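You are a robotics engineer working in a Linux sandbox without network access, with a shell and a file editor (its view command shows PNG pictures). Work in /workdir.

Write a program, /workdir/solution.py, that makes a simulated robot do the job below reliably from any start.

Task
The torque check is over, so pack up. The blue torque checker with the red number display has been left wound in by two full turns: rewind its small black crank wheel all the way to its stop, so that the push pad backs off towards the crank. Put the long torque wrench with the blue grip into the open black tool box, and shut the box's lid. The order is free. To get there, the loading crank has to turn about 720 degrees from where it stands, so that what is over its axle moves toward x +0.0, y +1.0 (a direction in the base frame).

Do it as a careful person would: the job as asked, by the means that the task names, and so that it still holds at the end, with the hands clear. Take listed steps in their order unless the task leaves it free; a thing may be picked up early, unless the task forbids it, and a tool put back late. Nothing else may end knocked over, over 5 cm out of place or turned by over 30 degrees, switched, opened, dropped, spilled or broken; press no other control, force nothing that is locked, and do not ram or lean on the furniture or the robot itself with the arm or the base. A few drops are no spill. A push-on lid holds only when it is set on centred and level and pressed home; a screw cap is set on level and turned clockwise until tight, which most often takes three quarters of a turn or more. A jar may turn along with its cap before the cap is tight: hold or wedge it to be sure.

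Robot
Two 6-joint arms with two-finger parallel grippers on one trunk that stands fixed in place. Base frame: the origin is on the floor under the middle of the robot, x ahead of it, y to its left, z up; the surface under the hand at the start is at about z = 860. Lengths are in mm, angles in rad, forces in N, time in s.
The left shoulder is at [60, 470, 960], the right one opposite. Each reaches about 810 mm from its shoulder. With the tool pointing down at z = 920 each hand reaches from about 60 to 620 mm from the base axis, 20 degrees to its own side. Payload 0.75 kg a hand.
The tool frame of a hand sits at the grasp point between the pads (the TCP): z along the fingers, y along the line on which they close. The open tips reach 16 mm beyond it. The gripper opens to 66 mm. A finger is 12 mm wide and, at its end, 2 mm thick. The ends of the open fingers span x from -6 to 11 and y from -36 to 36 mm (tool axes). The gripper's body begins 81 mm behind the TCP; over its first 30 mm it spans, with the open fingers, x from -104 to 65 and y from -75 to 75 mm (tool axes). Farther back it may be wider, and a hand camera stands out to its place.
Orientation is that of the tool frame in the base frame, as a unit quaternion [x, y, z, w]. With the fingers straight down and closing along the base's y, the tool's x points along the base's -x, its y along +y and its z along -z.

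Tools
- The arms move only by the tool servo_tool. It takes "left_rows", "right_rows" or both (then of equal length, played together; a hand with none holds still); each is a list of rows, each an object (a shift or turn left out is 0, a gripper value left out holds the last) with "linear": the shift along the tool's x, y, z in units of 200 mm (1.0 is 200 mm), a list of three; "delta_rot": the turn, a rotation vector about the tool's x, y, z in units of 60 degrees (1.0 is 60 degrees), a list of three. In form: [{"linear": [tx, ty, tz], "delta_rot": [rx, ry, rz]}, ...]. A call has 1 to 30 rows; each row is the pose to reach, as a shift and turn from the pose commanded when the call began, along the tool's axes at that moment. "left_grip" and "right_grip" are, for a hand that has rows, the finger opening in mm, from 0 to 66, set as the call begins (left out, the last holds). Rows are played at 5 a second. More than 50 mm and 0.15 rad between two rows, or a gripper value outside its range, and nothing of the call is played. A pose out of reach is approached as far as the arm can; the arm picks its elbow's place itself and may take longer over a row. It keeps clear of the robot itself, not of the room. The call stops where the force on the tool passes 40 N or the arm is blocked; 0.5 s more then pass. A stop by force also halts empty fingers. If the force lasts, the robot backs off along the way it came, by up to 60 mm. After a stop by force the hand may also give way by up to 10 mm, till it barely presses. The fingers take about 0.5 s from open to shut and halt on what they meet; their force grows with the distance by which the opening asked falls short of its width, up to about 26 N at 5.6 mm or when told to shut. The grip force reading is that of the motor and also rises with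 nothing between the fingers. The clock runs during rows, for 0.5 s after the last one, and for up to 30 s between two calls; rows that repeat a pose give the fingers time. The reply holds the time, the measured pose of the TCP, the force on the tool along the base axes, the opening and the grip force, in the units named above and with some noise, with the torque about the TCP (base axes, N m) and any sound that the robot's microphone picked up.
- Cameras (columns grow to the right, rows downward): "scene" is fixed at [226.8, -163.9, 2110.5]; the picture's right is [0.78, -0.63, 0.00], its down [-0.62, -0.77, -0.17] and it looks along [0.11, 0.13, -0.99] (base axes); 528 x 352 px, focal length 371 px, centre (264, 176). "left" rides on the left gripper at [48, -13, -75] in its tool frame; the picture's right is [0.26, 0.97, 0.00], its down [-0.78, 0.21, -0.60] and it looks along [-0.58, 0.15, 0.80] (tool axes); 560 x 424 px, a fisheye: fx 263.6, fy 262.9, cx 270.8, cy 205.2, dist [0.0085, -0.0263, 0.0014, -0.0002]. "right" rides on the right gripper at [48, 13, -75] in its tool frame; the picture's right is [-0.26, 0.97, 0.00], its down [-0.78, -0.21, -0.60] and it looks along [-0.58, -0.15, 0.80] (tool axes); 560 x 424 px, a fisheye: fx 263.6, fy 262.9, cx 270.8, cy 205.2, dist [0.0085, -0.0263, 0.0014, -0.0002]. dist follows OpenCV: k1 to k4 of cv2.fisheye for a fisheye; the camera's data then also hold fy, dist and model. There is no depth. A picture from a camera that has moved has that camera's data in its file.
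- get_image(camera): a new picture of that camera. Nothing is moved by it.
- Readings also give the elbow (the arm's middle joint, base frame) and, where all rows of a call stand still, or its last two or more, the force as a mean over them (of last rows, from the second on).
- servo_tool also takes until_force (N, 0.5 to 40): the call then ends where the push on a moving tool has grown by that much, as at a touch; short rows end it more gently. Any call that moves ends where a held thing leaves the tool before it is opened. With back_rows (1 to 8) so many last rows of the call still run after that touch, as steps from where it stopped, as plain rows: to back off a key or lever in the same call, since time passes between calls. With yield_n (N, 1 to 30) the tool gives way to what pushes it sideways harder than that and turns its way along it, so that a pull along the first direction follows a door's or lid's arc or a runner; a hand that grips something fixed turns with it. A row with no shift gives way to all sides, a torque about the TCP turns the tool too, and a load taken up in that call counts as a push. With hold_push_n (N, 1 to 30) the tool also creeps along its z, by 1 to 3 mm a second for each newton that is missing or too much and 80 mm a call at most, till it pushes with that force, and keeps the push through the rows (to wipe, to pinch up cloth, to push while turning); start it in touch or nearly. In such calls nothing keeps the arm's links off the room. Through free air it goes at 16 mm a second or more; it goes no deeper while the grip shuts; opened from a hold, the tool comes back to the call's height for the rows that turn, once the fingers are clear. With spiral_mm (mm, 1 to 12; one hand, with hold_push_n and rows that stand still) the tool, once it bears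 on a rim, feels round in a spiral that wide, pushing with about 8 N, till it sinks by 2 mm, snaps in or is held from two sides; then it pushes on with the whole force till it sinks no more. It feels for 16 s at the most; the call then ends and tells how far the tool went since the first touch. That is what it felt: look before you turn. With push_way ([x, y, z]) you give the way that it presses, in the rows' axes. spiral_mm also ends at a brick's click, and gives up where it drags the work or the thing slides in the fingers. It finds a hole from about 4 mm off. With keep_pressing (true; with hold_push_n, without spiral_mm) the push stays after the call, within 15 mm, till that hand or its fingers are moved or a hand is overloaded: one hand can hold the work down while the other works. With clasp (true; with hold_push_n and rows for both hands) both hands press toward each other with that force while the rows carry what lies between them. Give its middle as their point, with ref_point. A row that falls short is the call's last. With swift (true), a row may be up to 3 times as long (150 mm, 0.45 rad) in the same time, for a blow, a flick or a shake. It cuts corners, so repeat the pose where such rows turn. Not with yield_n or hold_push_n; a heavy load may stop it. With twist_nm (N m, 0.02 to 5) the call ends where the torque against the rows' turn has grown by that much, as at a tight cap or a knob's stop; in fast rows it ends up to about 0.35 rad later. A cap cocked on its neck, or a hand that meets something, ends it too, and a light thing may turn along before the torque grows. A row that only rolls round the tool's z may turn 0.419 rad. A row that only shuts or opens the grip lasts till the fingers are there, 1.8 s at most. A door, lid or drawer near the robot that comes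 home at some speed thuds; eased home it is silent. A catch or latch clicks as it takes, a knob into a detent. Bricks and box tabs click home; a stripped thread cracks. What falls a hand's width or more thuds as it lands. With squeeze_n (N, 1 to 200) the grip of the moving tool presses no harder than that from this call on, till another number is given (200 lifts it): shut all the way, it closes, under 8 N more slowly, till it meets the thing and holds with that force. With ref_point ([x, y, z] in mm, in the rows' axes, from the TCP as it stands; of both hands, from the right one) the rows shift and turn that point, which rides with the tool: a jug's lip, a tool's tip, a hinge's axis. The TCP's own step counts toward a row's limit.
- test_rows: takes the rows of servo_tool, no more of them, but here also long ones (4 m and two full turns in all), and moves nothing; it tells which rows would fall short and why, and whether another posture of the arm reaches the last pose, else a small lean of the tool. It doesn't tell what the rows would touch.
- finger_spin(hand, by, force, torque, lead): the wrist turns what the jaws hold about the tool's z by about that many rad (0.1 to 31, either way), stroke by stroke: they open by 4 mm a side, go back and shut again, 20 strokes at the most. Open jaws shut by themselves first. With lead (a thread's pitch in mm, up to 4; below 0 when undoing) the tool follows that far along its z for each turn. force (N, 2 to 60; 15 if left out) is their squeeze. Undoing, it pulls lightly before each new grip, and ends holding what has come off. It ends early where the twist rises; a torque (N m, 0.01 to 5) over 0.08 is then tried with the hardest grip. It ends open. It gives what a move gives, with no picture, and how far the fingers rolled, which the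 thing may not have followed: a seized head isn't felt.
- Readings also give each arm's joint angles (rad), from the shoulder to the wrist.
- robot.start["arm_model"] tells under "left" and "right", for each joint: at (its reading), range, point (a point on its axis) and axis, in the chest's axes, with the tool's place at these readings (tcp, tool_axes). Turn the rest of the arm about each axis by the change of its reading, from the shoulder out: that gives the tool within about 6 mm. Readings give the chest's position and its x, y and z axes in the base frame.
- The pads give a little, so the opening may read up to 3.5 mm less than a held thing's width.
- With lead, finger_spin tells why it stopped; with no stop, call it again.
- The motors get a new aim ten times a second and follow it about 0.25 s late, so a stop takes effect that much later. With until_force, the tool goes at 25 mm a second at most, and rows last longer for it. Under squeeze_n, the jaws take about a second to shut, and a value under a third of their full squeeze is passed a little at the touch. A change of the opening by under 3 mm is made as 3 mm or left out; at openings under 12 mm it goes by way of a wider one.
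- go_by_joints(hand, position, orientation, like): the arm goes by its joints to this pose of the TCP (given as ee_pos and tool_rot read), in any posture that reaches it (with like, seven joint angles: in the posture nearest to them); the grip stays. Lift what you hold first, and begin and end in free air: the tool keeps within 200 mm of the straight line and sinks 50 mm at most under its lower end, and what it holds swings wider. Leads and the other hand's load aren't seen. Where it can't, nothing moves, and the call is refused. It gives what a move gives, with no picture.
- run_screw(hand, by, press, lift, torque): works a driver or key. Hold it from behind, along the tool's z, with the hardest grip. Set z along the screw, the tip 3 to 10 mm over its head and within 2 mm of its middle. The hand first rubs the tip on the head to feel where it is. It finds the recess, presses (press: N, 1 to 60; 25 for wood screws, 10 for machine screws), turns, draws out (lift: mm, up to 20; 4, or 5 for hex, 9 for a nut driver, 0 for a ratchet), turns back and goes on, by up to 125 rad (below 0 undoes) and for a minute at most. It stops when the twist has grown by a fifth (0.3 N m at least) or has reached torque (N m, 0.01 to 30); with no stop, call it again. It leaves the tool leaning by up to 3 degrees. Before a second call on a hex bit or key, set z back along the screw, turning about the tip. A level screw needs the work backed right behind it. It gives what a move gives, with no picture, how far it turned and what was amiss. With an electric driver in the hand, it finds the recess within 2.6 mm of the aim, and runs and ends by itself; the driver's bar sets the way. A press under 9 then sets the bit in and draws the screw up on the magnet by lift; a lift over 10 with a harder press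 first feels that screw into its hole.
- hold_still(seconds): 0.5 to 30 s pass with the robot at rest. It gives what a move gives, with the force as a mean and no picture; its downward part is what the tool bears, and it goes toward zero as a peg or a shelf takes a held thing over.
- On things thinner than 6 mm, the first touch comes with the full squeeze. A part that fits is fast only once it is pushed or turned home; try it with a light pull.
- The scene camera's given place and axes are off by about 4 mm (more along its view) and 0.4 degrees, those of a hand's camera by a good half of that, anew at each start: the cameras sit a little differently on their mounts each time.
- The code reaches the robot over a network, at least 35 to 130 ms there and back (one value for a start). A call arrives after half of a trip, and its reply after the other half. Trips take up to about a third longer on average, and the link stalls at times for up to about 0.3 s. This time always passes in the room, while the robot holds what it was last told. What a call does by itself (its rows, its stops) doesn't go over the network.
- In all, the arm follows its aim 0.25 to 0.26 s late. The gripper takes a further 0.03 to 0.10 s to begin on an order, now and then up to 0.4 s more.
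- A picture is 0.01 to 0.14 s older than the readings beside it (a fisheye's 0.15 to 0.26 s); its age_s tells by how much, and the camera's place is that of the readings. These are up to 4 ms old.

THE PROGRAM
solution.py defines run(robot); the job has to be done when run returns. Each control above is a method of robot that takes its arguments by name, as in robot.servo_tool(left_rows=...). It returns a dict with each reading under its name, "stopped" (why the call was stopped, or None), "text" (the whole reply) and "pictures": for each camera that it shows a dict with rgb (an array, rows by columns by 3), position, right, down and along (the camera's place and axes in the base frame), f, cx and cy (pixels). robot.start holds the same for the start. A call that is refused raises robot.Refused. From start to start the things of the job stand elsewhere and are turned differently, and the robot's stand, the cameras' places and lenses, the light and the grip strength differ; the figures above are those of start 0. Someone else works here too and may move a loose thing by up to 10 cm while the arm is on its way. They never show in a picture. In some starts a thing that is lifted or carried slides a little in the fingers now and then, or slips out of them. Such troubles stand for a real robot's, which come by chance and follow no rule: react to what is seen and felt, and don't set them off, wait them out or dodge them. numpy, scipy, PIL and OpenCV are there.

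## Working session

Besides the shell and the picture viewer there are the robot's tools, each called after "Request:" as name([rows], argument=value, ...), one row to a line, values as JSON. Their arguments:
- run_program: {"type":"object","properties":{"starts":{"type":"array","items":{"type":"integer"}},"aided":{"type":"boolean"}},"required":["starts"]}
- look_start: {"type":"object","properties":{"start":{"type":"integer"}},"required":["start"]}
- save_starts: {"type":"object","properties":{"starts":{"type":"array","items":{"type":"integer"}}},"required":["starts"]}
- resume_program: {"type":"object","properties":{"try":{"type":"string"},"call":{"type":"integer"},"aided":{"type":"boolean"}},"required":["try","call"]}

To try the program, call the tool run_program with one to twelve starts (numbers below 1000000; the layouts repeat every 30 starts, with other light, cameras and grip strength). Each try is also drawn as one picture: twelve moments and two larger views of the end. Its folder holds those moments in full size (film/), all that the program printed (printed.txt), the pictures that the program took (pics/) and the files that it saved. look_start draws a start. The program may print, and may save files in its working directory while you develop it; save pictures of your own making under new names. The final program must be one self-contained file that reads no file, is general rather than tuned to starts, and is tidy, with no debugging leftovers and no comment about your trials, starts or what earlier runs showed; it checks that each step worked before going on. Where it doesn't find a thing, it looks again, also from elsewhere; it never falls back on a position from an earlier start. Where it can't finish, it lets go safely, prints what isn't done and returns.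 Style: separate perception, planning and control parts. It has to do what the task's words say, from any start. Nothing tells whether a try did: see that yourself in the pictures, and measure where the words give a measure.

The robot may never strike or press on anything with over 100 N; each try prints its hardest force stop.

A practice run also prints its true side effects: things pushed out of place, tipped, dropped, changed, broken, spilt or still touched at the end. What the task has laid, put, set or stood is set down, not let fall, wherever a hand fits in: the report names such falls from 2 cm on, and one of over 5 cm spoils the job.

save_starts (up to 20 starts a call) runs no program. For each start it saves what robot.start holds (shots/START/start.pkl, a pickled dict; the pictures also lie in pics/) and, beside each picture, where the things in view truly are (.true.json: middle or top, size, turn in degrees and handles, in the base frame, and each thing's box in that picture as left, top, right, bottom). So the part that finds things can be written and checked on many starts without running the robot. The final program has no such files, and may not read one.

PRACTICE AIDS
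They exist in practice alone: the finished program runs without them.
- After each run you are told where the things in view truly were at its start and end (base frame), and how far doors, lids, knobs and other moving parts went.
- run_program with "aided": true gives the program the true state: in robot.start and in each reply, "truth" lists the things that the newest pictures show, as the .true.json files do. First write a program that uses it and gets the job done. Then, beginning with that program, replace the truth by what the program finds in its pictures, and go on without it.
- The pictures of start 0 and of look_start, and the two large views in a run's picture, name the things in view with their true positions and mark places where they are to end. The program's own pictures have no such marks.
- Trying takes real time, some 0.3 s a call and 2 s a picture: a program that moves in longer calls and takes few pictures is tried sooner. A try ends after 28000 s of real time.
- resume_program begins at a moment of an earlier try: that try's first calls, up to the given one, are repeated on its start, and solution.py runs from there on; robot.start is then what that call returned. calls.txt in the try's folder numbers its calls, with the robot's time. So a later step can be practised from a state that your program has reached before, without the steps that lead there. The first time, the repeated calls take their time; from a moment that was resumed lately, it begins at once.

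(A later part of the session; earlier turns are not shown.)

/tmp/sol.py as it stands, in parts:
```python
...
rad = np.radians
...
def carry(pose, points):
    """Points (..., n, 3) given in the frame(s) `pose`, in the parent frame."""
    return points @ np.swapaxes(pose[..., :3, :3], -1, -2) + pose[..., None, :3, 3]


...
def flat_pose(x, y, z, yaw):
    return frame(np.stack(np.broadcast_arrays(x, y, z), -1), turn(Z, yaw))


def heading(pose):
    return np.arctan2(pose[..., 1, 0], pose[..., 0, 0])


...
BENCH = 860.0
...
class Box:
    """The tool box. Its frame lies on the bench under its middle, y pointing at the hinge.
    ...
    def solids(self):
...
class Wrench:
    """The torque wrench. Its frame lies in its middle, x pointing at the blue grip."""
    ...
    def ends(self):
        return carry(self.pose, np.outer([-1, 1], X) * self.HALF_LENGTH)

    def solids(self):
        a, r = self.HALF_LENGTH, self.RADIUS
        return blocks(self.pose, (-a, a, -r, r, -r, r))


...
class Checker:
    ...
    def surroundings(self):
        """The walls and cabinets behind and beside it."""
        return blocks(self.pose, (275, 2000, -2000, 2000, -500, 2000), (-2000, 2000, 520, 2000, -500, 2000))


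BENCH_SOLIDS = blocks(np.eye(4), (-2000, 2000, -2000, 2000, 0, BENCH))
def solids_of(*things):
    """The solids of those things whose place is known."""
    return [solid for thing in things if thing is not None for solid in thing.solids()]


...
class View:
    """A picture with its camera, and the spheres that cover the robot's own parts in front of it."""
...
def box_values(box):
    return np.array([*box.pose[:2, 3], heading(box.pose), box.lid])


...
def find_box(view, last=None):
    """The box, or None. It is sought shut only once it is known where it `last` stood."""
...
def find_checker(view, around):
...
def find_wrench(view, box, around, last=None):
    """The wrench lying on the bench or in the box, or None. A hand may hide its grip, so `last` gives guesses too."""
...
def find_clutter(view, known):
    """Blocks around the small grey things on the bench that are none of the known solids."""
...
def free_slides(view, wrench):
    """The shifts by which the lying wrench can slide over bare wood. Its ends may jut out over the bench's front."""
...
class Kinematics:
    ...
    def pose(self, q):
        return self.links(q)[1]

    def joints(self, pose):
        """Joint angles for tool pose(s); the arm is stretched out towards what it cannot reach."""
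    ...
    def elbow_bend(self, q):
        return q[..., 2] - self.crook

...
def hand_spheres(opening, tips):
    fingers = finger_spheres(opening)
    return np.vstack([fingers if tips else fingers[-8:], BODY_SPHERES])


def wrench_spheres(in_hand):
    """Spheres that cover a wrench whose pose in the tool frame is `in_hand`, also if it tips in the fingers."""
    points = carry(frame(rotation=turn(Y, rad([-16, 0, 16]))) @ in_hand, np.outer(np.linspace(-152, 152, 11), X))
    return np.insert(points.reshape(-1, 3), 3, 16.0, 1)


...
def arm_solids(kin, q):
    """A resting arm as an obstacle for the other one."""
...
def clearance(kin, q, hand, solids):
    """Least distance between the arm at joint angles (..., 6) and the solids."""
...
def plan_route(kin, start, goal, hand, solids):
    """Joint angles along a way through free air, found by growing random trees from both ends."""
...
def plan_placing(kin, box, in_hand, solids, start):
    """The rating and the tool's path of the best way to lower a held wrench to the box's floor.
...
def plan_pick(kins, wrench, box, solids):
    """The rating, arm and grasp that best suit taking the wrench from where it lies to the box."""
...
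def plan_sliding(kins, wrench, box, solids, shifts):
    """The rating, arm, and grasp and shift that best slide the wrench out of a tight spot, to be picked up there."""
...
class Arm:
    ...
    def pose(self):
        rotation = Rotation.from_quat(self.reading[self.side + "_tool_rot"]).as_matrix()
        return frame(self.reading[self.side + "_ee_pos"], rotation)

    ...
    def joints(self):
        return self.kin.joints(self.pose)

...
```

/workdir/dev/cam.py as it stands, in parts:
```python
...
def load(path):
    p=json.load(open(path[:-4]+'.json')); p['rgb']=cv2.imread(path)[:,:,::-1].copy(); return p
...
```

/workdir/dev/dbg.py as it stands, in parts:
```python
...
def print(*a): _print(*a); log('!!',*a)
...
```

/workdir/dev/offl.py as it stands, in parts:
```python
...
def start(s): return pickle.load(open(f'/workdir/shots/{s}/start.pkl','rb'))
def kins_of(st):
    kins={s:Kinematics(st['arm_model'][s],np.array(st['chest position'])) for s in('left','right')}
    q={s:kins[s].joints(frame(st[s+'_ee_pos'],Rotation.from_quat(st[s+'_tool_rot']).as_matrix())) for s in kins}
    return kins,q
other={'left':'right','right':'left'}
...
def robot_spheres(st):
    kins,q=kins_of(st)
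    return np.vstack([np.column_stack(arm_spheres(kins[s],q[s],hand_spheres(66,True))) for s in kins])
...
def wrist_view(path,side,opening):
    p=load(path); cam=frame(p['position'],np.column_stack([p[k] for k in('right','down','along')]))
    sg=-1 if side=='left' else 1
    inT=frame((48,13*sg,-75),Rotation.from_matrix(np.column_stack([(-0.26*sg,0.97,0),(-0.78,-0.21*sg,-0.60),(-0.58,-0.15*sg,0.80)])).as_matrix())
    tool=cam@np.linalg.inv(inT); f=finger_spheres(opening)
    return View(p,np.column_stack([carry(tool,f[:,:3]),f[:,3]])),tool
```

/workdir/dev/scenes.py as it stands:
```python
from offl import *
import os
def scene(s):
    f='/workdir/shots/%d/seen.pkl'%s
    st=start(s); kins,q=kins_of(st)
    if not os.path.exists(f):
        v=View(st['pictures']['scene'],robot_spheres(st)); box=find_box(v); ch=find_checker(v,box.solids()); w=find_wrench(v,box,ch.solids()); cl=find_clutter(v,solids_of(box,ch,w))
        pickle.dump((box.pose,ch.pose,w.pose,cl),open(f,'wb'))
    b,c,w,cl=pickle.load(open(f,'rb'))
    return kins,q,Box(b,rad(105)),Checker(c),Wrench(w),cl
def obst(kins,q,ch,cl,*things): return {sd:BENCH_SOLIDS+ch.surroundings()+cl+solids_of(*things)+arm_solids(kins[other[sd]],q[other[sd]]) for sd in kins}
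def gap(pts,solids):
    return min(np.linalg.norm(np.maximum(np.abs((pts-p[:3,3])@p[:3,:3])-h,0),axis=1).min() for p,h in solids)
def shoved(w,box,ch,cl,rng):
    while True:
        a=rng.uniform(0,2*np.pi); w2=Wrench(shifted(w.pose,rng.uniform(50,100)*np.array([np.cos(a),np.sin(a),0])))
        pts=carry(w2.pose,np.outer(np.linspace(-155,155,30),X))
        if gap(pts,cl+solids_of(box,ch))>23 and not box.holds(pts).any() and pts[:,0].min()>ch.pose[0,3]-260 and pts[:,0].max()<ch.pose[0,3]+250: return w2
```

```bash
cd /workdir && ls runs/049_start215; cat lg.py; grep -E "#|!!|travel|lift" runs/049_start215/log.txt | cut -c1-220 | head -50; ls shots | head -80 | tr '\n' ' '
```

```text
calls.txt
film
film.png
lags.pkl
log.txt
pics
printed.txt
solution.py
import sys,glob,re
# usage: lg.py RUN [pattern] : compact log; consecutive lines of one step are merged
def show(d,pat=None,full=False):
    L=open(d+'/log.txt').read().split('\n'); out=[]; prev=None; n=0
    for l in L:
        l=l.replace('_run_module_as_main>','').replace('>settle>move','>settle').replace('settle>move','settle'); l=re.sub(r' +',' ',l).replace('[ ','[').replace('. ',' ').replace(' ]',']')
        w=l.split(' ')
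        key=w[2] if len(w)>3 and w[0].isdigit() else None
        note=key and re.search('heard|stopped|left the',l)
        if key and key==prev and not full and not note and not last_note: n+=1; out[-1]=l+' x%d'%n
        else: n=1; out.append(l)
        prev=key; last_note=note
    for l in out:
        if not pat or re.search(pat,l): print(l[:210])
if __name__=='__main__':
    full='-f' in sys.argv; a=[x for x in sys.argv if x!='-f']
    for d in sorted(glob.glob('/workdir/runs/%s_*'%a[1])): print('==',d[14:]); show(d,a[2] if len(a)>2 else None,full)
  # find_box [472. 131. 860.] -103.4 lid 105 w138 q0.56 
  # find_checker [581.5 421.7 915. ] -0.1  w228 q0.56 
  # find_wrench [ 522.1 -239.5  873. ] -165.7  w82 q0.56  w76 q0.16 
  # plan_pick -10 right z[-0.64  0.13 -0.75] x[ 0.8  0.1 -0.6]
  # plan_sliding -7 ('right', array([90.,  0.,  4.]), array([ 0.,  0., -1.]), array([87.2, 22.2,  0. ]))
18 r approach>travel>travel 13 [ 513.6 -240.7  983. ] o50.2 F [3 2 7] e1.56  W[514, -233, 873] -168/0 p0 B[464, 134] -103 L105.0
  # find_box [472.  130.9 860. ] -103.4 lid 105 w138 q0.57  w87 q0.17  w87 q0.32 
  # find_wrench [ 521.8 -239.1  873. ] -165.7  w52 q0.55  w76 q0.16 
  # find_box [472.1 131.  860. ] -103.3 lid 105 w138 q0.57  w87 q0.18  w87 q0.32 
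  # find_wrench [ 522. -237.  873.] -166.7  w35 q0.54  w72 q0.05 
  # sight_lying_wrench [ 519.  -227.3  873. ] -167.2  w42 q0.46 [ -1.38 -12.47   0.    -0.03  -0.02]
83 r lift>move 10 [ 502.7 -228.6  989.1] o15.2 F [  0   1 -15] e1.57  W[513, -232, 980] -168/1 p0 B[464, 134] -103 L105.0
  # held_wrench_droop 0
96 r reach_out>travel>travel 56 [ 478.7  103.2 1105.7] o15.2 F [-24 -22 -11] e0.69  W[491, 107, 1117] -106/32 p31 B[464, 134] -103 L105.0
  # find_box [472.6 131.6 860. ] -103.4 lid 105 w130 q0.51  w71 q0.20  w79 q0.30 
  # held_wrench_offset [ 1.  19.5  0. ] w40 q0.74 [ 0.98 19.48  0.   -0.04  0.  ]
146 r withdraw>travel>travel 53 [ 297.8 -467.8 1161.6] o30.0 F [12  1  9] e1.39  W[468, 118, 877] -105/0 p0 B[464, 134] -103 L105.0
  # find_box [472.1 131.2 860. ] -103.4 lid 105 w138 q0.57  w87 q0.27  w87 q0.32 
  # find_checker [581.5 421.7 915. ] -0.2  w228 q0.56 
  # find_wrench [475.9 114.4 877. ] -104.6  w20 q0.38  w82 q0.77 
  # find_box [472.1 131.1 860. ] -103.3 lid 105 w138 q0.57  w87 q0.27  w87 q0.32 
  # find_checker [581.6 421.5 915. ] -0.1  w228 q0.56 
  # plan_tipping 2 right [[680.0, -98.0, 1093.0], [508.0, -57.0, 1161.0]] z[0.5 0.8 0.3]
177 r reach_for>travel>travel 64 [ 682.8  -98.6 1091.4] o0.0 F [-27 -12   1] e0.69  W[468, 118, 877] -105/0 p0 B[464, 134] -103 L105.0
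  # find_box [472.1 131.  860. ] -103.4 lid 105 w138 q0.57  w87 q0.27  w87 q0.32 
  # find_box [472.3 131.2 860. ] -103.3 lid 69 w94 q0.69  w87 q0.20  w87 q0.22 
199 r withdraw>travel>travel 28 [ 298.4 -468.8 1161.7] o0.0 F [  1   2 -10] e1.39  W[468, 118, 877] -105/0 p0 B[464, 134] -103 L68.5
  # find_box [472.3 131.2 860. ] -103.3 lid 68 w92 q0.71  w87 q0.19  w87 q0.21 
  # find_checker [581.  419.8 915. ] -0.2  w237 q0.59 
  # plan_tipping 14 right [[573.0, -73.0, 1162.0], [493.0, -54.0, 1146.0]] z[ 0.2  1.  -0. ]
218 r reach_for>travel>travel 41 [ 574.9  -73.4 1160.3] o0.0 F [-24 -10  -6] e0.80  W[468, 118, 877] -105/0 p0 B[464, 134] -103 L68.5
  # find_box [472.2 131.  860. ] -103.3 lid 68 w92 q0.71  w87 q0.20  w87 q0.21 
  # find_box [473.4 130.8 860. ] -103.3 lid 2 w98 q0.28  w85 q0.48  w85 q0.48 
235 r withdraw>travel>travel 18 [ 298.1 -468.1 1161.7] o0.0 F [11  2  8] e1.39  W[468, 118, 877] -105/0 p0 B[464, 134] -103 L2.4
  # find_box [473.3 131.  860. ] -103.3 lid 2 w94 q0.28  w87 q0.48  w87 q0.48 
  # find_checker [581.  419.3 915. ] -0.3  w243 q0.59 
  # plan_pressing 26 left [[417.0, 211.0, 1090.0], [417.0, 211.0, 1052.0]] z[ 0.  0. -1.]
250 l reach_for>travel>travel 28 [ 417.8  211.3 1089.1] o0.0 F [-16  12  -9] e0.86  W[468, 118, 877] -105/0 p0 B[464, 134] -103 L2.4
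  # find_box [473.1 130.8 860. ] -103.3 lid 2 w115 q0.19  w66 q0.48  w66 q0.48 
270 l withdraw>travel>travel 30 [ 297.2  469.4 1161. ] o0.0 F [11  0  9] e1.39  W[468, 118, 877] -105/0 p0 B[464, 134] -103 L-0.0
  # find_box [470.7 131.6 860. ] -103.3 lid 2 w98 q0.28  w87 q0.50  w87 q0.50 
  # find_checker [581.  419.6 915. ] -0.3  w243 q0.59 
  # plan_cranking 25 left [30. 90.]
284 l sight>travel>travel 17 [ 538.3  464.6 1026.2] o66.0 F [-18  -4  -5] e1.13  C0.0 peg[26.1 -0.6 85.1]
  # sight_crank [567.  415.8 911.5] a0 true [570.0, 420.0, 915.0] w187 q0.52 [566.98 415.77 911.51  -0.     0.06   0.05  -0.08]
294 l stroke>travel>travel 13 [ 507.6  423.3 1011.3] o0.0 F [19  4  2] e1.35  C0.0 peg[-28.  -10.1  57.1]
310 l sight>travel>travel 13 [ 538.9  463.4 1026.1] o66.0 F [-19  -3  -7] e1.13  C87.7 peg[28.8 47.6 96.1]
  # sight_crank [566.4 415.3 912.8] a120 true [570.0, 420.0, 915.0] w183 q0.51 [566.38 415.27 912.84  -0.     0.07   0.05  -0.09]
321 l stroke>travel>travel 19 [ 557.1  435.5 1008.2] o36.0 F [-24  -3  -7] e0.88  C87.7 peg[-62.5  30.3  70.5]
346 l sight>travel>travel 18 [ 538.1  463.4 1025.1] o66.0 F [21  6  5] e1.13  C198.6 peg[ 36.6  25.5 146.9]
0 1 10 100 101 102 103 104 105 106 107 108 109 11 12 120 121 122 123 124 125 126 127 128 129 13 130 131 132 133 134 135 136 137 138 139 14 15 16 17 18 19 2 3 4 5 6 7 8 9 90 91 92 93 94 95 96 97 98 99 
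```

```bash
cd /workdir/dev && cat > t_215.py <<'E'
from offl import *
d='/workdir/runs/048_start215/pics/'
st=start(5); kins,q=kins_of(st)
v=View(load(d+'018_scene.png'),robot_spheres(st))
box=find_box(v); ch=find_checker(v,box.solids()); w=find_wrench(v,box,ch.solids())
print(box_values(box),w.pose[:3,3],np.degrees(heading(w.pose)),w.ends())
cl=find_clutter(v,solids_of(box,ch,w))
def obs(*t): return {s:BENCH_SOLIDS+ch.surroundings()+cl+solids_of(*t)+arm_solids(kins[other[s]],q[other[s]]) for s in kins}
S=obs(box,ch)
p=plan_pick(kins,w,box,S); print(p[0],p[1],p[2])
sh=free_slides(v,w); print(sh)
ps=plan_sliding(kins,w,box,S,sh); print(ps)
_,tool=wrist_view(d+'095_right.png','right',15); _,tool0=wrist_view(d+'093_right.png','right',15)
print(tool0,tool)
kin=kins['right']; in_hand=np.linalg.inv(p[2]); q0=kin.joints(tool)
r,path=plan_placing(kin,box,in_hand,S['right'],q0); print(r,path[0])
ld=wrench_spheres(in_hand); hand=np.vstack([hand_spheres(15,True),ld])
route=plan_route(kin,q0,kin.joints(path[0]),hand,S['right'])
tb=Box(flat_pose(464,134,BENCH,rad(-103)),rad(105))
def gaps(pts,r,solids):
    return np.array([ (np.linalg.norm(np.maximum(np.abs((pts-p[:3,3])@p[:3,:3])-h,0),axis=1)-r).min() for p,h in solids])
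for k,qq in enumerate([q0,*route]):
    t=kin.pose(qq); W=Wrench(t@in_hand); pts=carry(W.pose,np.outer(np.linspace(-153,153,30),X))
    g=gaps(pts,13,tb.solids())
    print(k,t[:3,3].round(),W.ends().round().tolist(),'%.0f'%clearance(kin,qq,hand,S['right']),'%.0f'%g.min(),g.argmin(),'e%.2f'%kin.elbow_bend(qq))
print('in box frame',carry(np.linalg.inv(box.pose),w.ends()))
E
python t_215.py
```

```text
[472.07 131.17  -1.8    1.84] [ 490.98 -151.68  873.  ] -159.79875336080966 [[ 646.77  -94.36  873.  ]
 [ 335.2  -209.    873.  ]]
-9.127545286724377 right [[ 0.77 -0.   -0.64  5.57]
 [ 0.06 -1.    0.07 -1.07]
 [-0.64 -0.09 -0.76  3.05]
 [ 0.    0.    0.    1.  ]]
[[-42.23 -15.54   0.  ]]
(np.float64(-7.5285558281940075), 'right', (array([[-1.,  0.,  0., 90.],
       [ 0.,  1.,  0.,  0.],
       [ 0.,  0., -1.,  4.],
       [ 0.,  0.,  0.,  1.]]), array([-42.23, -15.54,   0.  ])))
[[  -0.64   -0.41    0.65  477.02]
 [  -0.36    0.91    0.23 -148.08]
 [  -0.68   -0.09   -0.73  878.72]
 [   0.      0.      0.      1.  ]] [[  -0.64   -0.41    0.64  476.02]
 [  -0.36    0.91    0.22 -148.88]
 [  -0.67   -0.09   -0.73  984.05]
 [   0.      0.      0.      1.  ]]
-13.846728505800566 [[   0.05   -0.93    0.37  476.98]
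 [  -0.37    0.33    0.87  102.67]
 [  -0.93   -0.18   -0.33 1110.87]
 [   0.      0.      0.      1.  ]]
0 [ 476. -149.  984.] [[632.0, -78.0, 989.0], [331.0, -217.0, 974.0]] -16 -5 8 e1.54
1 [ 465. -122. 1001.] [[614.0, -37.0, 1009.0], [327.0, -203.0, 987.0]] -16 -13 8 e1.51
2 [ 452.  -96. 1019.] [[592.0, 3.0, 1032.0], [323.0, -190.0, 1001.0]] -10 9 5 e1.47
3 [ 452.  -80. 1027.] [[586.0, 26.0, 1043.0], [329.0, -181.0, 1007.0]] -3 21 5 e1.42
4 [ 452.  -65. 1035.] [[580.0, 48.0, 1054.0], [334.0, -171.0, 1012.0]] 5 35 5 e1.37
5 [ 451.  -50. 1044.] [[573.0, 69.0, 1067.0], [339.0, -162.0, 1017.0]] 15 41 3 e1.33
6 [ 450.  -34. 1054.] [[565.0, 91.0, 1080.0], [345.0, -152.0, 1023.0]] 29 47 3 e1.28
7 [ 449.  -20. 1064.] [[556.0, 111.0, 1095.0], [351.0, -142.0, 1028.0]] 27 52 3 e1.24
8 [ 447.   -5. 1074.] [[546.0, 130.0, 1111.0], [356.0, -131.0, 1034.0]] 28 57 3 e1.19
9 [ 445.    9. 1085.] [[536.0, 148.0, 1128.0], [362.0, -121.0, 1040.0]] 27 61 3 e1.14
10 [ 442.   23. 1097.] [[525.0, 165.0, 1145.0], [368.0, -110.0, 1046.0]] 26 65 3 e1.10
11 [ 440.   36. 1109.] [[514.0, 181.0, 1163.0], [373.0, -99.0, 1052.0]] 25 68 3 e1.05
12 [ 444.   46. 1109.] [[513.0, 192.0, 1167.0], [382.0, -90.0, 1049.0]] 20 62 3 e1.01
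13 [ 449.   55. 1109.] [[513.0, 202.0, 1170.0], [392.0, -81.0, 1047.0]] 18 57 3 e0.96
14 [ 454.   64. 1110.] [[513.0, 211.0, 1174.0], [401.0, -72.0, 1044.0]] 19 53 3 e0.92
15 [ 458.   73. 1110.] [[513.0, 220.0, 1178.0], [410.0, -64.0, 1041.0]] 23 50 3 e0.88
16 [ 463.   81. 1110.] [[513.0, 228.0, 1182.0], [419.0, -56.0, 1038.0]] 30 49 3 e0.83
17 [ 468.   89. 1111.] [[513.0, 236.0, 1186.0], [428.0, -47.0, 1035.0]] 38 49 3 e0.79
18 [ 472.   96. 1111.] [[513.0, 242.0, 1190.0], [438.0, -39.0, 1031.0]] 46 50 3 e0.75
19 [ 477.  103. 1111.] [[513.0, 248.0, 1194.0], [447.0, -31.0, 1028.0]] 52 53 3 e0.70
in box frame [[179.16 222.    13.  ]
 [362.57 -54.74  13.  ]]
```

```bash
cd /workdir/dev && cat t_rand.py; cat t_plan.py | head -70; cat t_slip.py
```

```text
from scenes import *
for s in map(int,sys.argv[1:]):
    kins,q,box,ch,w,cl=scene(s); rng=np.random.default_rng(s); sol=obst(kins,q,ch,cl,box,ch); out=[]
    for k in range(9):
        w2=shoved(w,box,ch,cl,rng) if k else w
        r,side,g=plan_pick(kins,w2,box,sol)
        if side is None: out.append('NONE'); continue
        c=clearance(kins[side],kins[side].joints(rising((w2.pose@g)[None],(0,40,110))[0]),hand_spheres(PICK_OPENING,False),sol[side]).min()
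        out.append('%.0f/%.0f%s r%.0f'%(r,c,side[0],abs(np.degrees(np.arctan2(g[1,2],-g[2,2])))))
    print(s,' | '.join(out),flush=True)
from offl import *
what=sys.argv[1]
tl=lambda P: int(np.degrees(np.arccos(min(1,-P[2,2]))))
for s in map(int,sys.argv[2:]):
    st=start(s); box,wr,ch=things(truth_of(s)); kins,q=kins_of(st)
    fixed={sd:ch.solids()+BENCH_SOLIDS+ch.surroundings()+arm_solids(kins[other[sd]],q[other[sd]]) for sd in kins}
    sol={sd:fixed[sd]+box.solids() for sd in kins}
    t=time.time(); out=[s,box.pose[:2,3].round(),int(np.degrees(heading(box.pose)))]
    if 'w' in what:
        r,side,g=plan_pick(kins,wr,box,sol); out+=['pick %.0f'%r,side]
        if side:
            K=kins[side]; inh=np.linalg.inv(g); up=shifted(wr.pose@g,Z*LOOK_HEIGHT); rt,path=plan_placing(K,box,inh,sol[side],K.joints(up))
            out+=[g[:3,2],'place %.0f'%rt,'tip %.0f'%np.degrees(np.arcsin((path[0]@inh)[2,0]))]
            if np.isfinite(rt): out+=['cl %.0f elbow %.2f'%(clearance(K,K.joints(path),hand_spheres(30,False),sol[side]).min(),(K.joints(path)[:,2]-K.crook).min())]
    if 'l' in what:
        r,side,p=plan_tipping(kins,q,box,fixed); K=kins[side]; out+=['tip %.0f'%r,side[0],tl(p[0]),(np.linalg.inv(box.lid_pose())@p[1])[:3,3].round(),'len %.0f el %.2f'%(np.linalg.norm(p[-1,:3,3]-p[1,:3,3]),(K.joints(p)[:,2]-K.crook).min())]
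        r,side,p=plan_pressing(kins,q,replace(box,lid=0.04),fixed); out+=['| press %.0f'%r,side[0],tl(p[0])]
    if 'c' in what:
        sh=replace(box,lid=0.0); r,side,a=plan_cranking(kins,ch,{sd:BENCH_SOLIDS+ch.surroundings()+arm_solids(kins[other[sd]],q[other[sd]])+sh.solids() for sd in kins}); out+=['| crank %.0f'%r,side[0],int(np.degrees(np.arctan2(-a[1,2],-a[2,2]))),int(np.degrees(np.arcsin(a[0,2]))),a[0,0]<0]
    print(*out,'t %.1f'%(time.time()-t))
import glob,re
for d in sorted(glob.glob('/workdir/runs/03[1-9]*')+glob.glob('/workdir/runs/04*')):
    try: L=open(d+'/log.txt').read().split('\n')
    except: continue
    z=None;out=[]
    for i,l in enumerate(L):
        m=re.search(r'plan_pick (-?\d+) (\w+) z\[(.*?)\]',l)
        if m: z=[float(x) for x in m.group(3).split()]
        if re.match(r'\d+ . lift>move',l):
            p=re.search(r'\[\s*([-\d.]+)\s+([-\d.]+)\s+([-\d.]+)\s*\] o([\d.]+)',L[i-1]); 
            rest=' '.join(L[i:i+40]); k=rest.find('back_out'); rest=rest[:k] if k>0 else rest
            slip='SLIP' if 'left the tool' in l else 'LOST' if float(re.search(r'\] o([\d.]+)',l).group(1))<10 else ''
            out.append('p%.2f r%.2f z%s o%s %s'%(z[0],z[1],p.group(3),p.group(4),slip))
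    if any(abs(float(o.split()[1][1:]))>0.14 or 'S' in o for o in out): print(d[14:],' | '.join(out))
```

View /workdir/runs/048_start226/film.png

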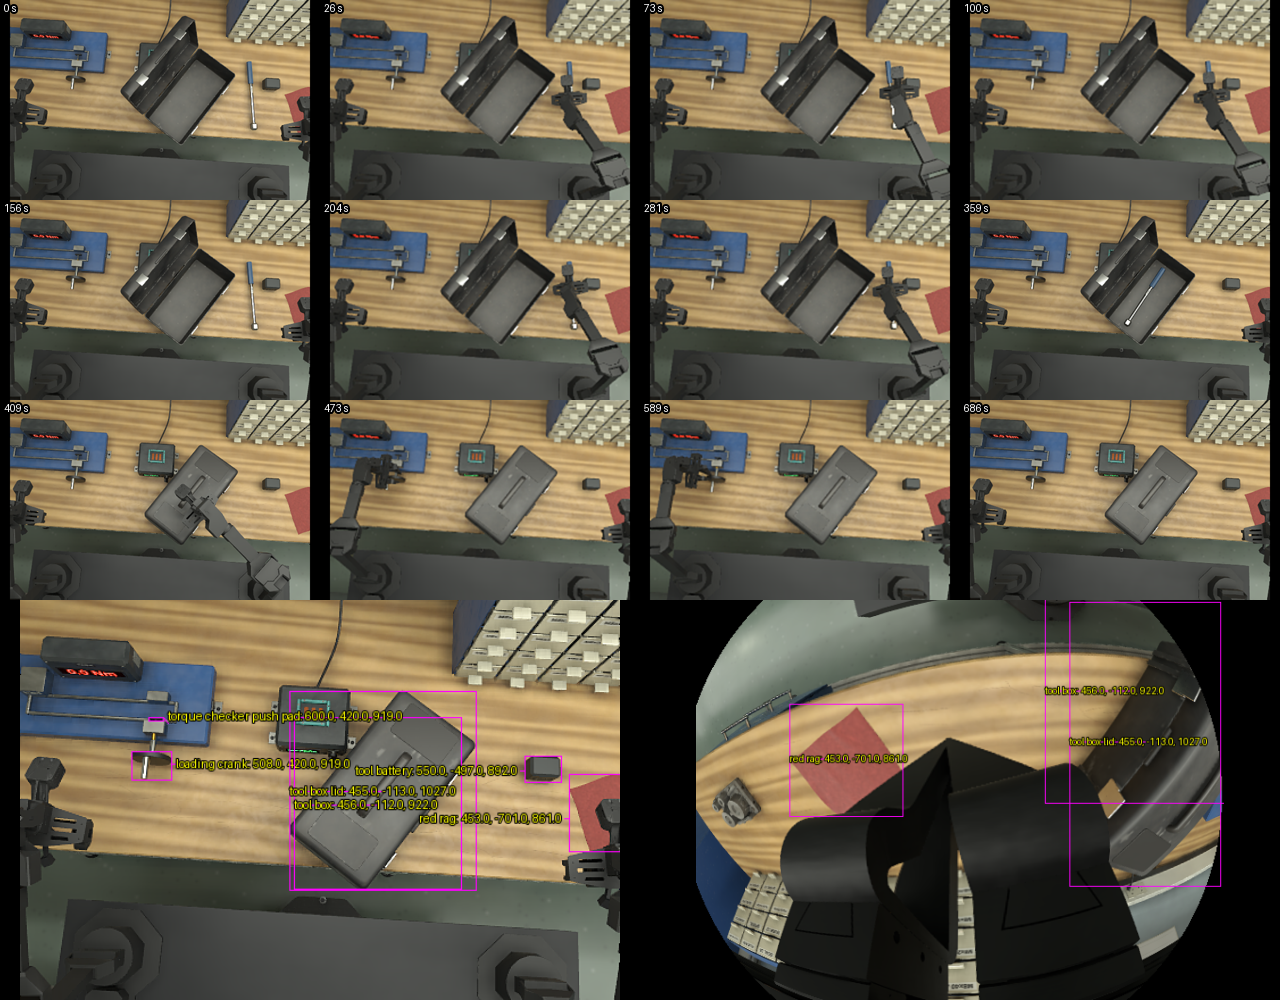

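```bash
cd /workdir && grep -l "left the tool" runs/*/log.txt | while read f; do echo "== $f"; grep -B1 -A3 "left the tool" $f | cut -c1-230 | grep -v "#" | head -8; done | tail -90; ls runs/048_start226/pics | grep right.png; cat dev/scenes.py
```

```text
451 l wind 4 [481.6 455.6 914.6] o13.0 F [-1 -1 -1] e1.64  C94.9 peg[5.  0.8 1.7] stopped in row 4 (left hand): the held thing left the tool; the commanded pose is now the 
452 l relax 1 [481.6 455.6 914.6] o13.0 F [ 3  1 -2] e1.64  C94.9 peg[5.  0.8 1.7]
454 l grip 4 [481.6 456.3 914.7] o40.0 F [ 2  0 -4] e1.64  C94.9 peg[5.1 0.2 2.1]
455 l move 5 [473.2 480.4 954.3] o40.0 F [ 1 -2 -9] e1.58  C94.9 peg[ 5.1 -1.  49.2]
--
492 l wind 4 [484.  442.1 904.7] o0.0 F [ 2  1 12] e1.66  C167.2 peg[12.  -0.1 25.8]
493 l relax 1 [483.1 444.5 900.2] o0.0 F [-5  0 -3] e1.66  C169.3 peg[10.6 -5.5 23.9] stopped in row 1 (left hand): the held thing left the tool; the commanded pose is now the 
== runs/017_start11/log.txt
27 r take>grip 4 [ 397.3 -283.   879.8] o15.2 F [ 0  2 -1] e1.51  W[399, -293, 873] 100/0 B[319, 112] 89 L105.0
29 r move 10 [ 396.4 -283.3  934.5] o0.0 F [-1  1  0] e1.45  W[396, -293, 873] 101/0 B[319, 112] 89 L105.0 stopped in row 6 (right hand): the held thing left the tool; the commanded pose is now the
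!! the right arm was stopped: stopped in row 6 (right hand): the held thing left the tool; the commanded pose is now the measured one
33 r go_home>travel>travel 18 [ 296.8 -471.  1160.4] o0.0 F [-1  1 -9] e1.40  W[396, -293, 873] 101/0 B[319, 112] 89 L105.0
--
108 r take>grip 4 [ 389.  -303.2  879.5] o15.2 F [-2  0  1] e1.60  W[388, -294, 873] 99/0 B[319, 112] 89 L105.0
111 r move 10 [ 388.7 -303.   979.8] o0.0 F [2 2 0] e1.44  W[367, -302, 874] 97/90 B[319, 112] 89 L105.0 stopped in row 10 (right hand): the held thing left the tool; the commanded pose is now th
!! the right arm was stopped: stopped in row 10 (right hand): the held thing left the tool; the commanded pose is now the measured one
== runs/017_start4/log.txt
72 r take>grip 4 [ 435.7 -354.   880.3] o15.5 F [0 2 0] e2.06  W[473, -358, 873] 179/1 B[440, 9] 91 L105.0
75 r move 10 [ 436.3 -354.7  934.7] o0.0 F [2 1 2] e1.98  W[471, -360, 873] 179/0 B[440, 9] 91 L105.0 stopped in row 5 (right hand): the held thing left the tool; the commanded pose is now the
!! the right arm was stopped: stopped in row 5 (right hand): the held thing left the tool; the commanded pose is now the measured one
78 r go_home>travel>travel 13 [ 299.4 -467.6 1160. ] o0.0 F [ 1  3 -9] e1.39  W[471, -360, 873] 179/0 B[440, 9] 91 L105.0
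--
105 r take>grip 4 [ 475.9 -359.1  881. ] o15.5 F [1 1 0] e1.93  W[472, -362, 873] 178/0 B[440, 9] 91 L105.0
108 r move 10 [ 477.  -359.4  955.3] o0.0 F [ 0 -1  0] e1.82  W[469, -359, 873] 178/0 B[440, 9] 91 L105.0 stopped in row 7 (right hand): the held thing left the tool; the commanded pose is now the
!! the right arm was stopped: stopped in row 7 (right hand): the held thing left the tool; the commanded pose is now the measured one
== runs/018_start49/log.txt
152 r regrip>pinch>grip 4 [ 472.5 -379.1  881.4] o15.4 F [ 1 -1  0] e1.98  W[451, -381, 873] -11/0 B[415, -48] -90 L105.0
155 r lift>move 10 [ 472.7 -378.8  995.7] o0.0 F [-4 -2 -3] e1.80  W[462, -380, 873] -13/0 B[415, -48] -90 L105.0 stopped in row 10 (right hand): the held thing left the tool; the commanded pose is now th
!! Trouble: the right arm was stopped: stopped in row 10 (right hand): the held thing left the tool; the commanded pose is now the measured one
158 r go_home>travel>travel 12 [ 298.6 -470.  1163.3] o0.0 F [ 1  1 -7] e1.39  W[462, -380, 873] -13/0 B[415, -48] -90 L105.0
--
312 r regrip>pinch>grip 4 [ 497.7 -385.4  882.1] o15.6 F [-4 -2  1] e1.86  W[467, -380, 873] -20/0 B[415, -48] -90 L105.0
316 r lift>move 10 [ 497.5 -385.1  995.3] o0.0 F [ 0 -1  0] e1.69  W[482, -383, 873] -22/0 B[415, -48] -90 L105.0 stopped in row 10 (right hand): the held thing left the tool; the commanded pose is now th
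!! Trouble: the right arm was stopped: stopped in row 10 (right hand): the held thing left the tool; the commanded pose is now the measured one
== runs/019_start49/log.txt
70 r regrip>pinch>grip 4 [ 449.3 -370.1  881.2] o15.6 F [5 3 0] e1.98  W[445, -374, 873] -5/0 p0 B[415, -48] -90 L105.0
72 r lift>move 10 [ 450.3 -369.4  956.8] o0.0 F [ 0 -1  0] e1.86  W[444, -377, 873] -6/0 p0 B[415, -48] -90 L105.0 stopped in row 7 (right hand): the held thing left the tool; the commanded pose is now the
!! Trouble: the right arm was stopped: stopped in row 7 (right hand): the held thing left the tool; the commanded pose is now the measured one
76 r go_home>travel>travel 12 [ 298.6 -470.1 1161.9] o0.0 F [ 2  2 -7] e1.39  W[444, -377, 873] -6/0 p0 B[415, -48] -90 L105.0
--
241 r regrip>pinch>grip 4 [ 512.7 -387.3  885.3] o15.4 F [-5  0  0] e1.43  W[520, -398, 873] -9/0 p0 B[415, -48] -90 L105.0
244 r lift>move 10 [ 513.4 -385.8  950. ] o0.0 F [4 3 2] e1.34  W[518, -395, 873] -10/0 p0 B[415, -48] -90 L105.0 stopped in row 6 (right hand): the held thing left the tool; the commanded pose is now the
!! Trouble: the right arm was stopped: stopped in row 6 (right hand): the held thing left the tool; the commanded pose is now the measured one
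== runs/020_start39/log.txt
231 r regrip>pinch>grip 4 [ 418.4 -184.7  870.9] o15.5 F [4 5 0] e1.77  W[427, -162, 873] 178/0 p0 B[383, 160] 82 L105.0
234 r lift>move 10 [ 417.5 -185.1  980.6] o0.0 F [-2 -2 -1] e1.63  W[426, -128, 873] -178/180 p0 B[383, 160] 82 L105.0 stopped in row 10 (right hand): the held thing left the tool; the commanded pose is now th
!! Trouble: the right arm was stopped: stopped in row 10 (right hand): the held thing left the tool; the commanded pose is now the measured one
238 r go_home>travel>travel 19 [ 297.6 -470.4 1162.2] o0.0 F [ 1  1 -9] e1.39  W[426, -128, 873] -178/180 p0 B[383, 160] 82 L105.0
== runs/033_start49/log.txt
98 r regrip>pinch>grip 4 [ 447.5 -371.5  881. ] o15.4 F [-3  1  0] e1.99  W[442, -375, 873] -5/0 p0 B[415, -48] -90 L105.0
100 r lift>move 10 [ 449.6 -370.4  939. ] o0.0 F [ 1  1 -1] e1.91  W[444, -375, 873] -5/0 p0 B[415, -48] -90 L105.0 stopped in row 5 (right hand): the held thing left the tool; the commanded pose is now the
!! Trouble: the right arm was stopped: stopped in row 5 (right hand): the held thing left the tool; the commanded pose is now the measured one
103 r go_home>travel>travel 13 [ 299.2 -471.1 1162.3] o0.0 F [ 2  1 -7] e1.39  W[444, -375, 873] -5/0 p0 B[415, -48] -90 L105.0
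== runs/036_start96/log.txt
188 r regrip>pinch>grip 4 [ 482.5 -196.2  876.2] o15.4 F [-3 -1  0] e1.69  W[482, -180, 873] -177/0 p0 B[404, 151] -101 L105.0
190 r lift>move 10 [ 485.6 -194.9  930.1] o0.0 F [0 1 0] e1.63  W[484, -179, 873] -177/0 p0 B[404, 151] -101 L105.0 stopped in row 5 (right hand): the held thing left the tool; the commanded pose is now the
!! Trouble: the right arm was stopped: stopped in row 5 (right hand): the held thing left the tool; the commanded pose is now the measured one
194 r go_home>travel>travel 16 [ 299.5 -470.7 1163.7] o0.0 F [ 1  1 -8] e1.39  W[484, -179, 873] -177/0 p0 B[404, 151] -101 L105.0
--
275 r regrip>pinch>grip 4 [ 486.9 -189.6  876.3] o15.4 F [-2 -3  0] e1.67  W[485, -174, 873] -177/0 p0 B[404, 151] -101 L105.0
278 r lift>move 10 [ 487.6 -187.9  995.2] o0.0 F [0 0 1] e1.52  W[485, -216, 873] 177/180 p0 B[404, 151] -101 L105.0 heard: thud stopped in row 10 (right hand): the held thing left the tool; the commanded pose is now th
!! Trouble: the right arm was stopped: stopped in row 10 (right hand): the held thing left the tool; the commanded pose is now the measured one
== runs/038_start105/log.txt
177 r regrip>pinch>grip 4 [ 450.9 -222.6  877.9] o15.4 F [2 4 1] e1.73  W[436, -202, 873] -13/0 p0 B[431, 106] -98 L105.0
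179 r lift>move 10 [ 451.9 -219.3  958.7] o0.0 F [-3 -4 -1] e1.63  W[438, -203, 873] -14/0 p0 B[431, 106] -98 L105.0 stopped in row 7 (right hand): the held thing left the tool; the commanded pose is now the
!! Trouble: the right arm was stopped: stopped in row 7 (right hand): the held thing left the tool; the commanded pose is now the measured one
183 r go_home>travel>travel 17 [ 298.6 -468.8 1165.8] o0.0 F [ 3  1 -7] e1.38  W[438, -203, 873] -14/0 p0 B[431, 106] -98 L105.0
184 r travel>settle>move 1 [ 299.1 -469.9 1164.2] o0.0 F [-1 -2  6] e1.38  W[438, -203, 873] -14/0 p0 B[431, 106] -98 L105.0
== runs/038_start69/log.txt
100 r come_down>touch_down>relax 1 [ 297.9 -112.7  886.4] o40.0 F [-3 -4 -1] e1.72  W[441, -111, 873] 178/0 p0 B[383, 160] 82 L105.0
102 r come_down>pinch>grip 4 [ 298.6 -113.3  886.5] o27.2 F [-1 -2 -2] e1.72  W[441, -107, 873] 180/0 p0 B[383, 160] 82 L105.0 stopped in row 4 (right hand): the held thing left the tool; the commanded pose is now the
103 r come_down>pinch>touch_down 1 [ 299.2 -111.   886.8] o27.0 F [2 2 6] e1.72  W[441, -106, 873] 179/0 p0 B[383, 160] 82 L105.0
104 r come_down>pinch>touch_down 1 [ 299.3 -110.6  884.8] o26.7 F [ 3  4 12] e1.73  W[441, -106, 873] 179/0 p0 B[383, 160] 82 L105.0
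104 r come_down>pinch>touch_down 1 [ 299.4 -110.5  884.6] o26.9 F [ 0 -1 19] e1.73  W[441, -106, 873] 179/0 p0 B[383, 160] 82 L105.0
== runs/043_start154/log.txt
96 r regrip>pinch>grip 4 [ 450.3 -344.2  877.7] o15.4 F [2 2 0] e2.14  W[470, -347, 873] -180/0 p0 B[440, 9] 91 L105.0
99 r lift>move 10 [ 451.6 -344.6  997.2] o0.0 F [2 0 1] e1.97  W[465, -339, 873] 177/0 p0 B[440, 9] 91 L105.0 heard: thud stopped in row 10 (right hand): the held thing left the tool; the commanded pose is now th
!! Trouble: the right arm was stopped: stopped in row 10 (right hand): the held thing left the tool; the commanded pose is now the measured one
102 r withdraw>travel>travel 14 [ 298.9 -471.  1162.8] o0.0 F [ 2  2 -9] e1.39  W[465, -339, 873] 177/0 p0 B[440, 9] 91 L105.0
== runs/047_start183/log.txt
179 r regrip>pinch>grip 4 [ 365.3 -274.6  881.5] o15.5 F [-7 -5  0] e2.03  W[371, -278, 873] 178/0 p0 B[329, 70] -90 L105.0
182 r lift>move 10 [ 366.  -274.   979.1] o0.0 F [-3 -2 -2] e1.86  W[370, -282, 873] 178/0 p0 B[329, 70] -90 L105.0 stopped in row 9 (right hand): the held thing left the tool; the commanded pose is now the
!! Trouble: the right arm was stopped: stopped in row 9 (right hand): the held thing left the tool; the commanded pose is now the measured one
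185 r withdraw>travel>travel 13 [ 299.1 -469.8 1160.5] o0.0 F [ 1  2 -8] e1.40  W[370, -282, 873] 178/0 p0 B[329, 70] -90 L105.0
== runs/047_start198/log.txt
90 r regrip>pinch>grip 4 [ 497.5 -363.3  878.2] o15.2 F [-3  0  0] e1.14  W[500, -361, 873] -171/1 p0 B[431, -70] 58 L105.0
93 r lift>move 15 [ 498.1 -363.9  962.7] o0.0 F [-6 -2 -3] e0.99  W[500, -365, 873] -168/0 p0 B[431, -70] 58 L105.0 stopped in row 9 (right hand): the held thing left the tool; the commanded pose is now the
!! Trouble: the right arm was stopped: stopped in row 9 (right hand): the held thing left the tool; the commanded pose is now the measured one
99 r withdraw>travel>travel 26 [ 293.1 -472.4 1162. ] o0.0 F [12  1  9] e1.40  W[500, -365, 873] -168/0 p0 B[431, -70] 58 L105.0
100 r travel>settle>move 1 [ 295.  -472.2 1160.4] o0.0 F [-9 -2 -8] e1.40  W[500, -365, 873] -168/0 p0 B[431, -70] 58 L105.0
000_right.png
008_right.png
065_right.png
077_right.png
134_right.png
144_right.png
198_right.png
208_right.png
260_right.png
262_right.png
from offl import *
import os
def scene(s):
    f='/workdir/shots/%d/seen.pkl'%s
    st=start(s); kins,q=kins_of(st)
    if not os.path.exists(f):
        v=View(st['pictures']['scene'],robot_spheres(st)); box=find_box(v); ch=find_checker(v,box.solids()); w=find_wrench(v,box,ch.solids()); cl=find_clutter(v,solids_of(box,ch,w))
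        pickle.dump((box.pose,ch.pose,w.pose,cl),open(f,'wb'))
    b,c,w,cl=pickle.load(open(f,'rb'))
    return kins,q,Box(b,rad(105)),Checker(c),Wrench(w),cl
def obst(kins,q,ch,cl,*things): return {sd:BENCH_SOLIDS+ch.surroundings()+cl+solids_of(*things)+arm_solids(kins[other[sd]],q[other[sd]]) for sd in kins}
def gap(pts,solids):
    return min(np.linalg.norm(np.maximum(np.abs((pts-p[:3,3])@p[:3,:3])-h,0),axis=1).min() for p,h in solids)
def shoved(w,box,ch,cl,rng):
    while True:
        a=rng.uniform(0,2*np.pi); w2=Wrench(shifted(w.pose,rng.uniform(50,100)*np.array([np.cos(a),np.sin(a),0])))
        pts=carry(w2.pose,np.outer(np.linspace(-155,155,30),X))
        if gap(pts,cl+solids_of(box,ch))>23 and not box.holds(pts).any() and pts[:,0].min()>ch.pose[0,3]-260 and pts[:,0].max()<ch.pose[0,3]+250: return w2
```

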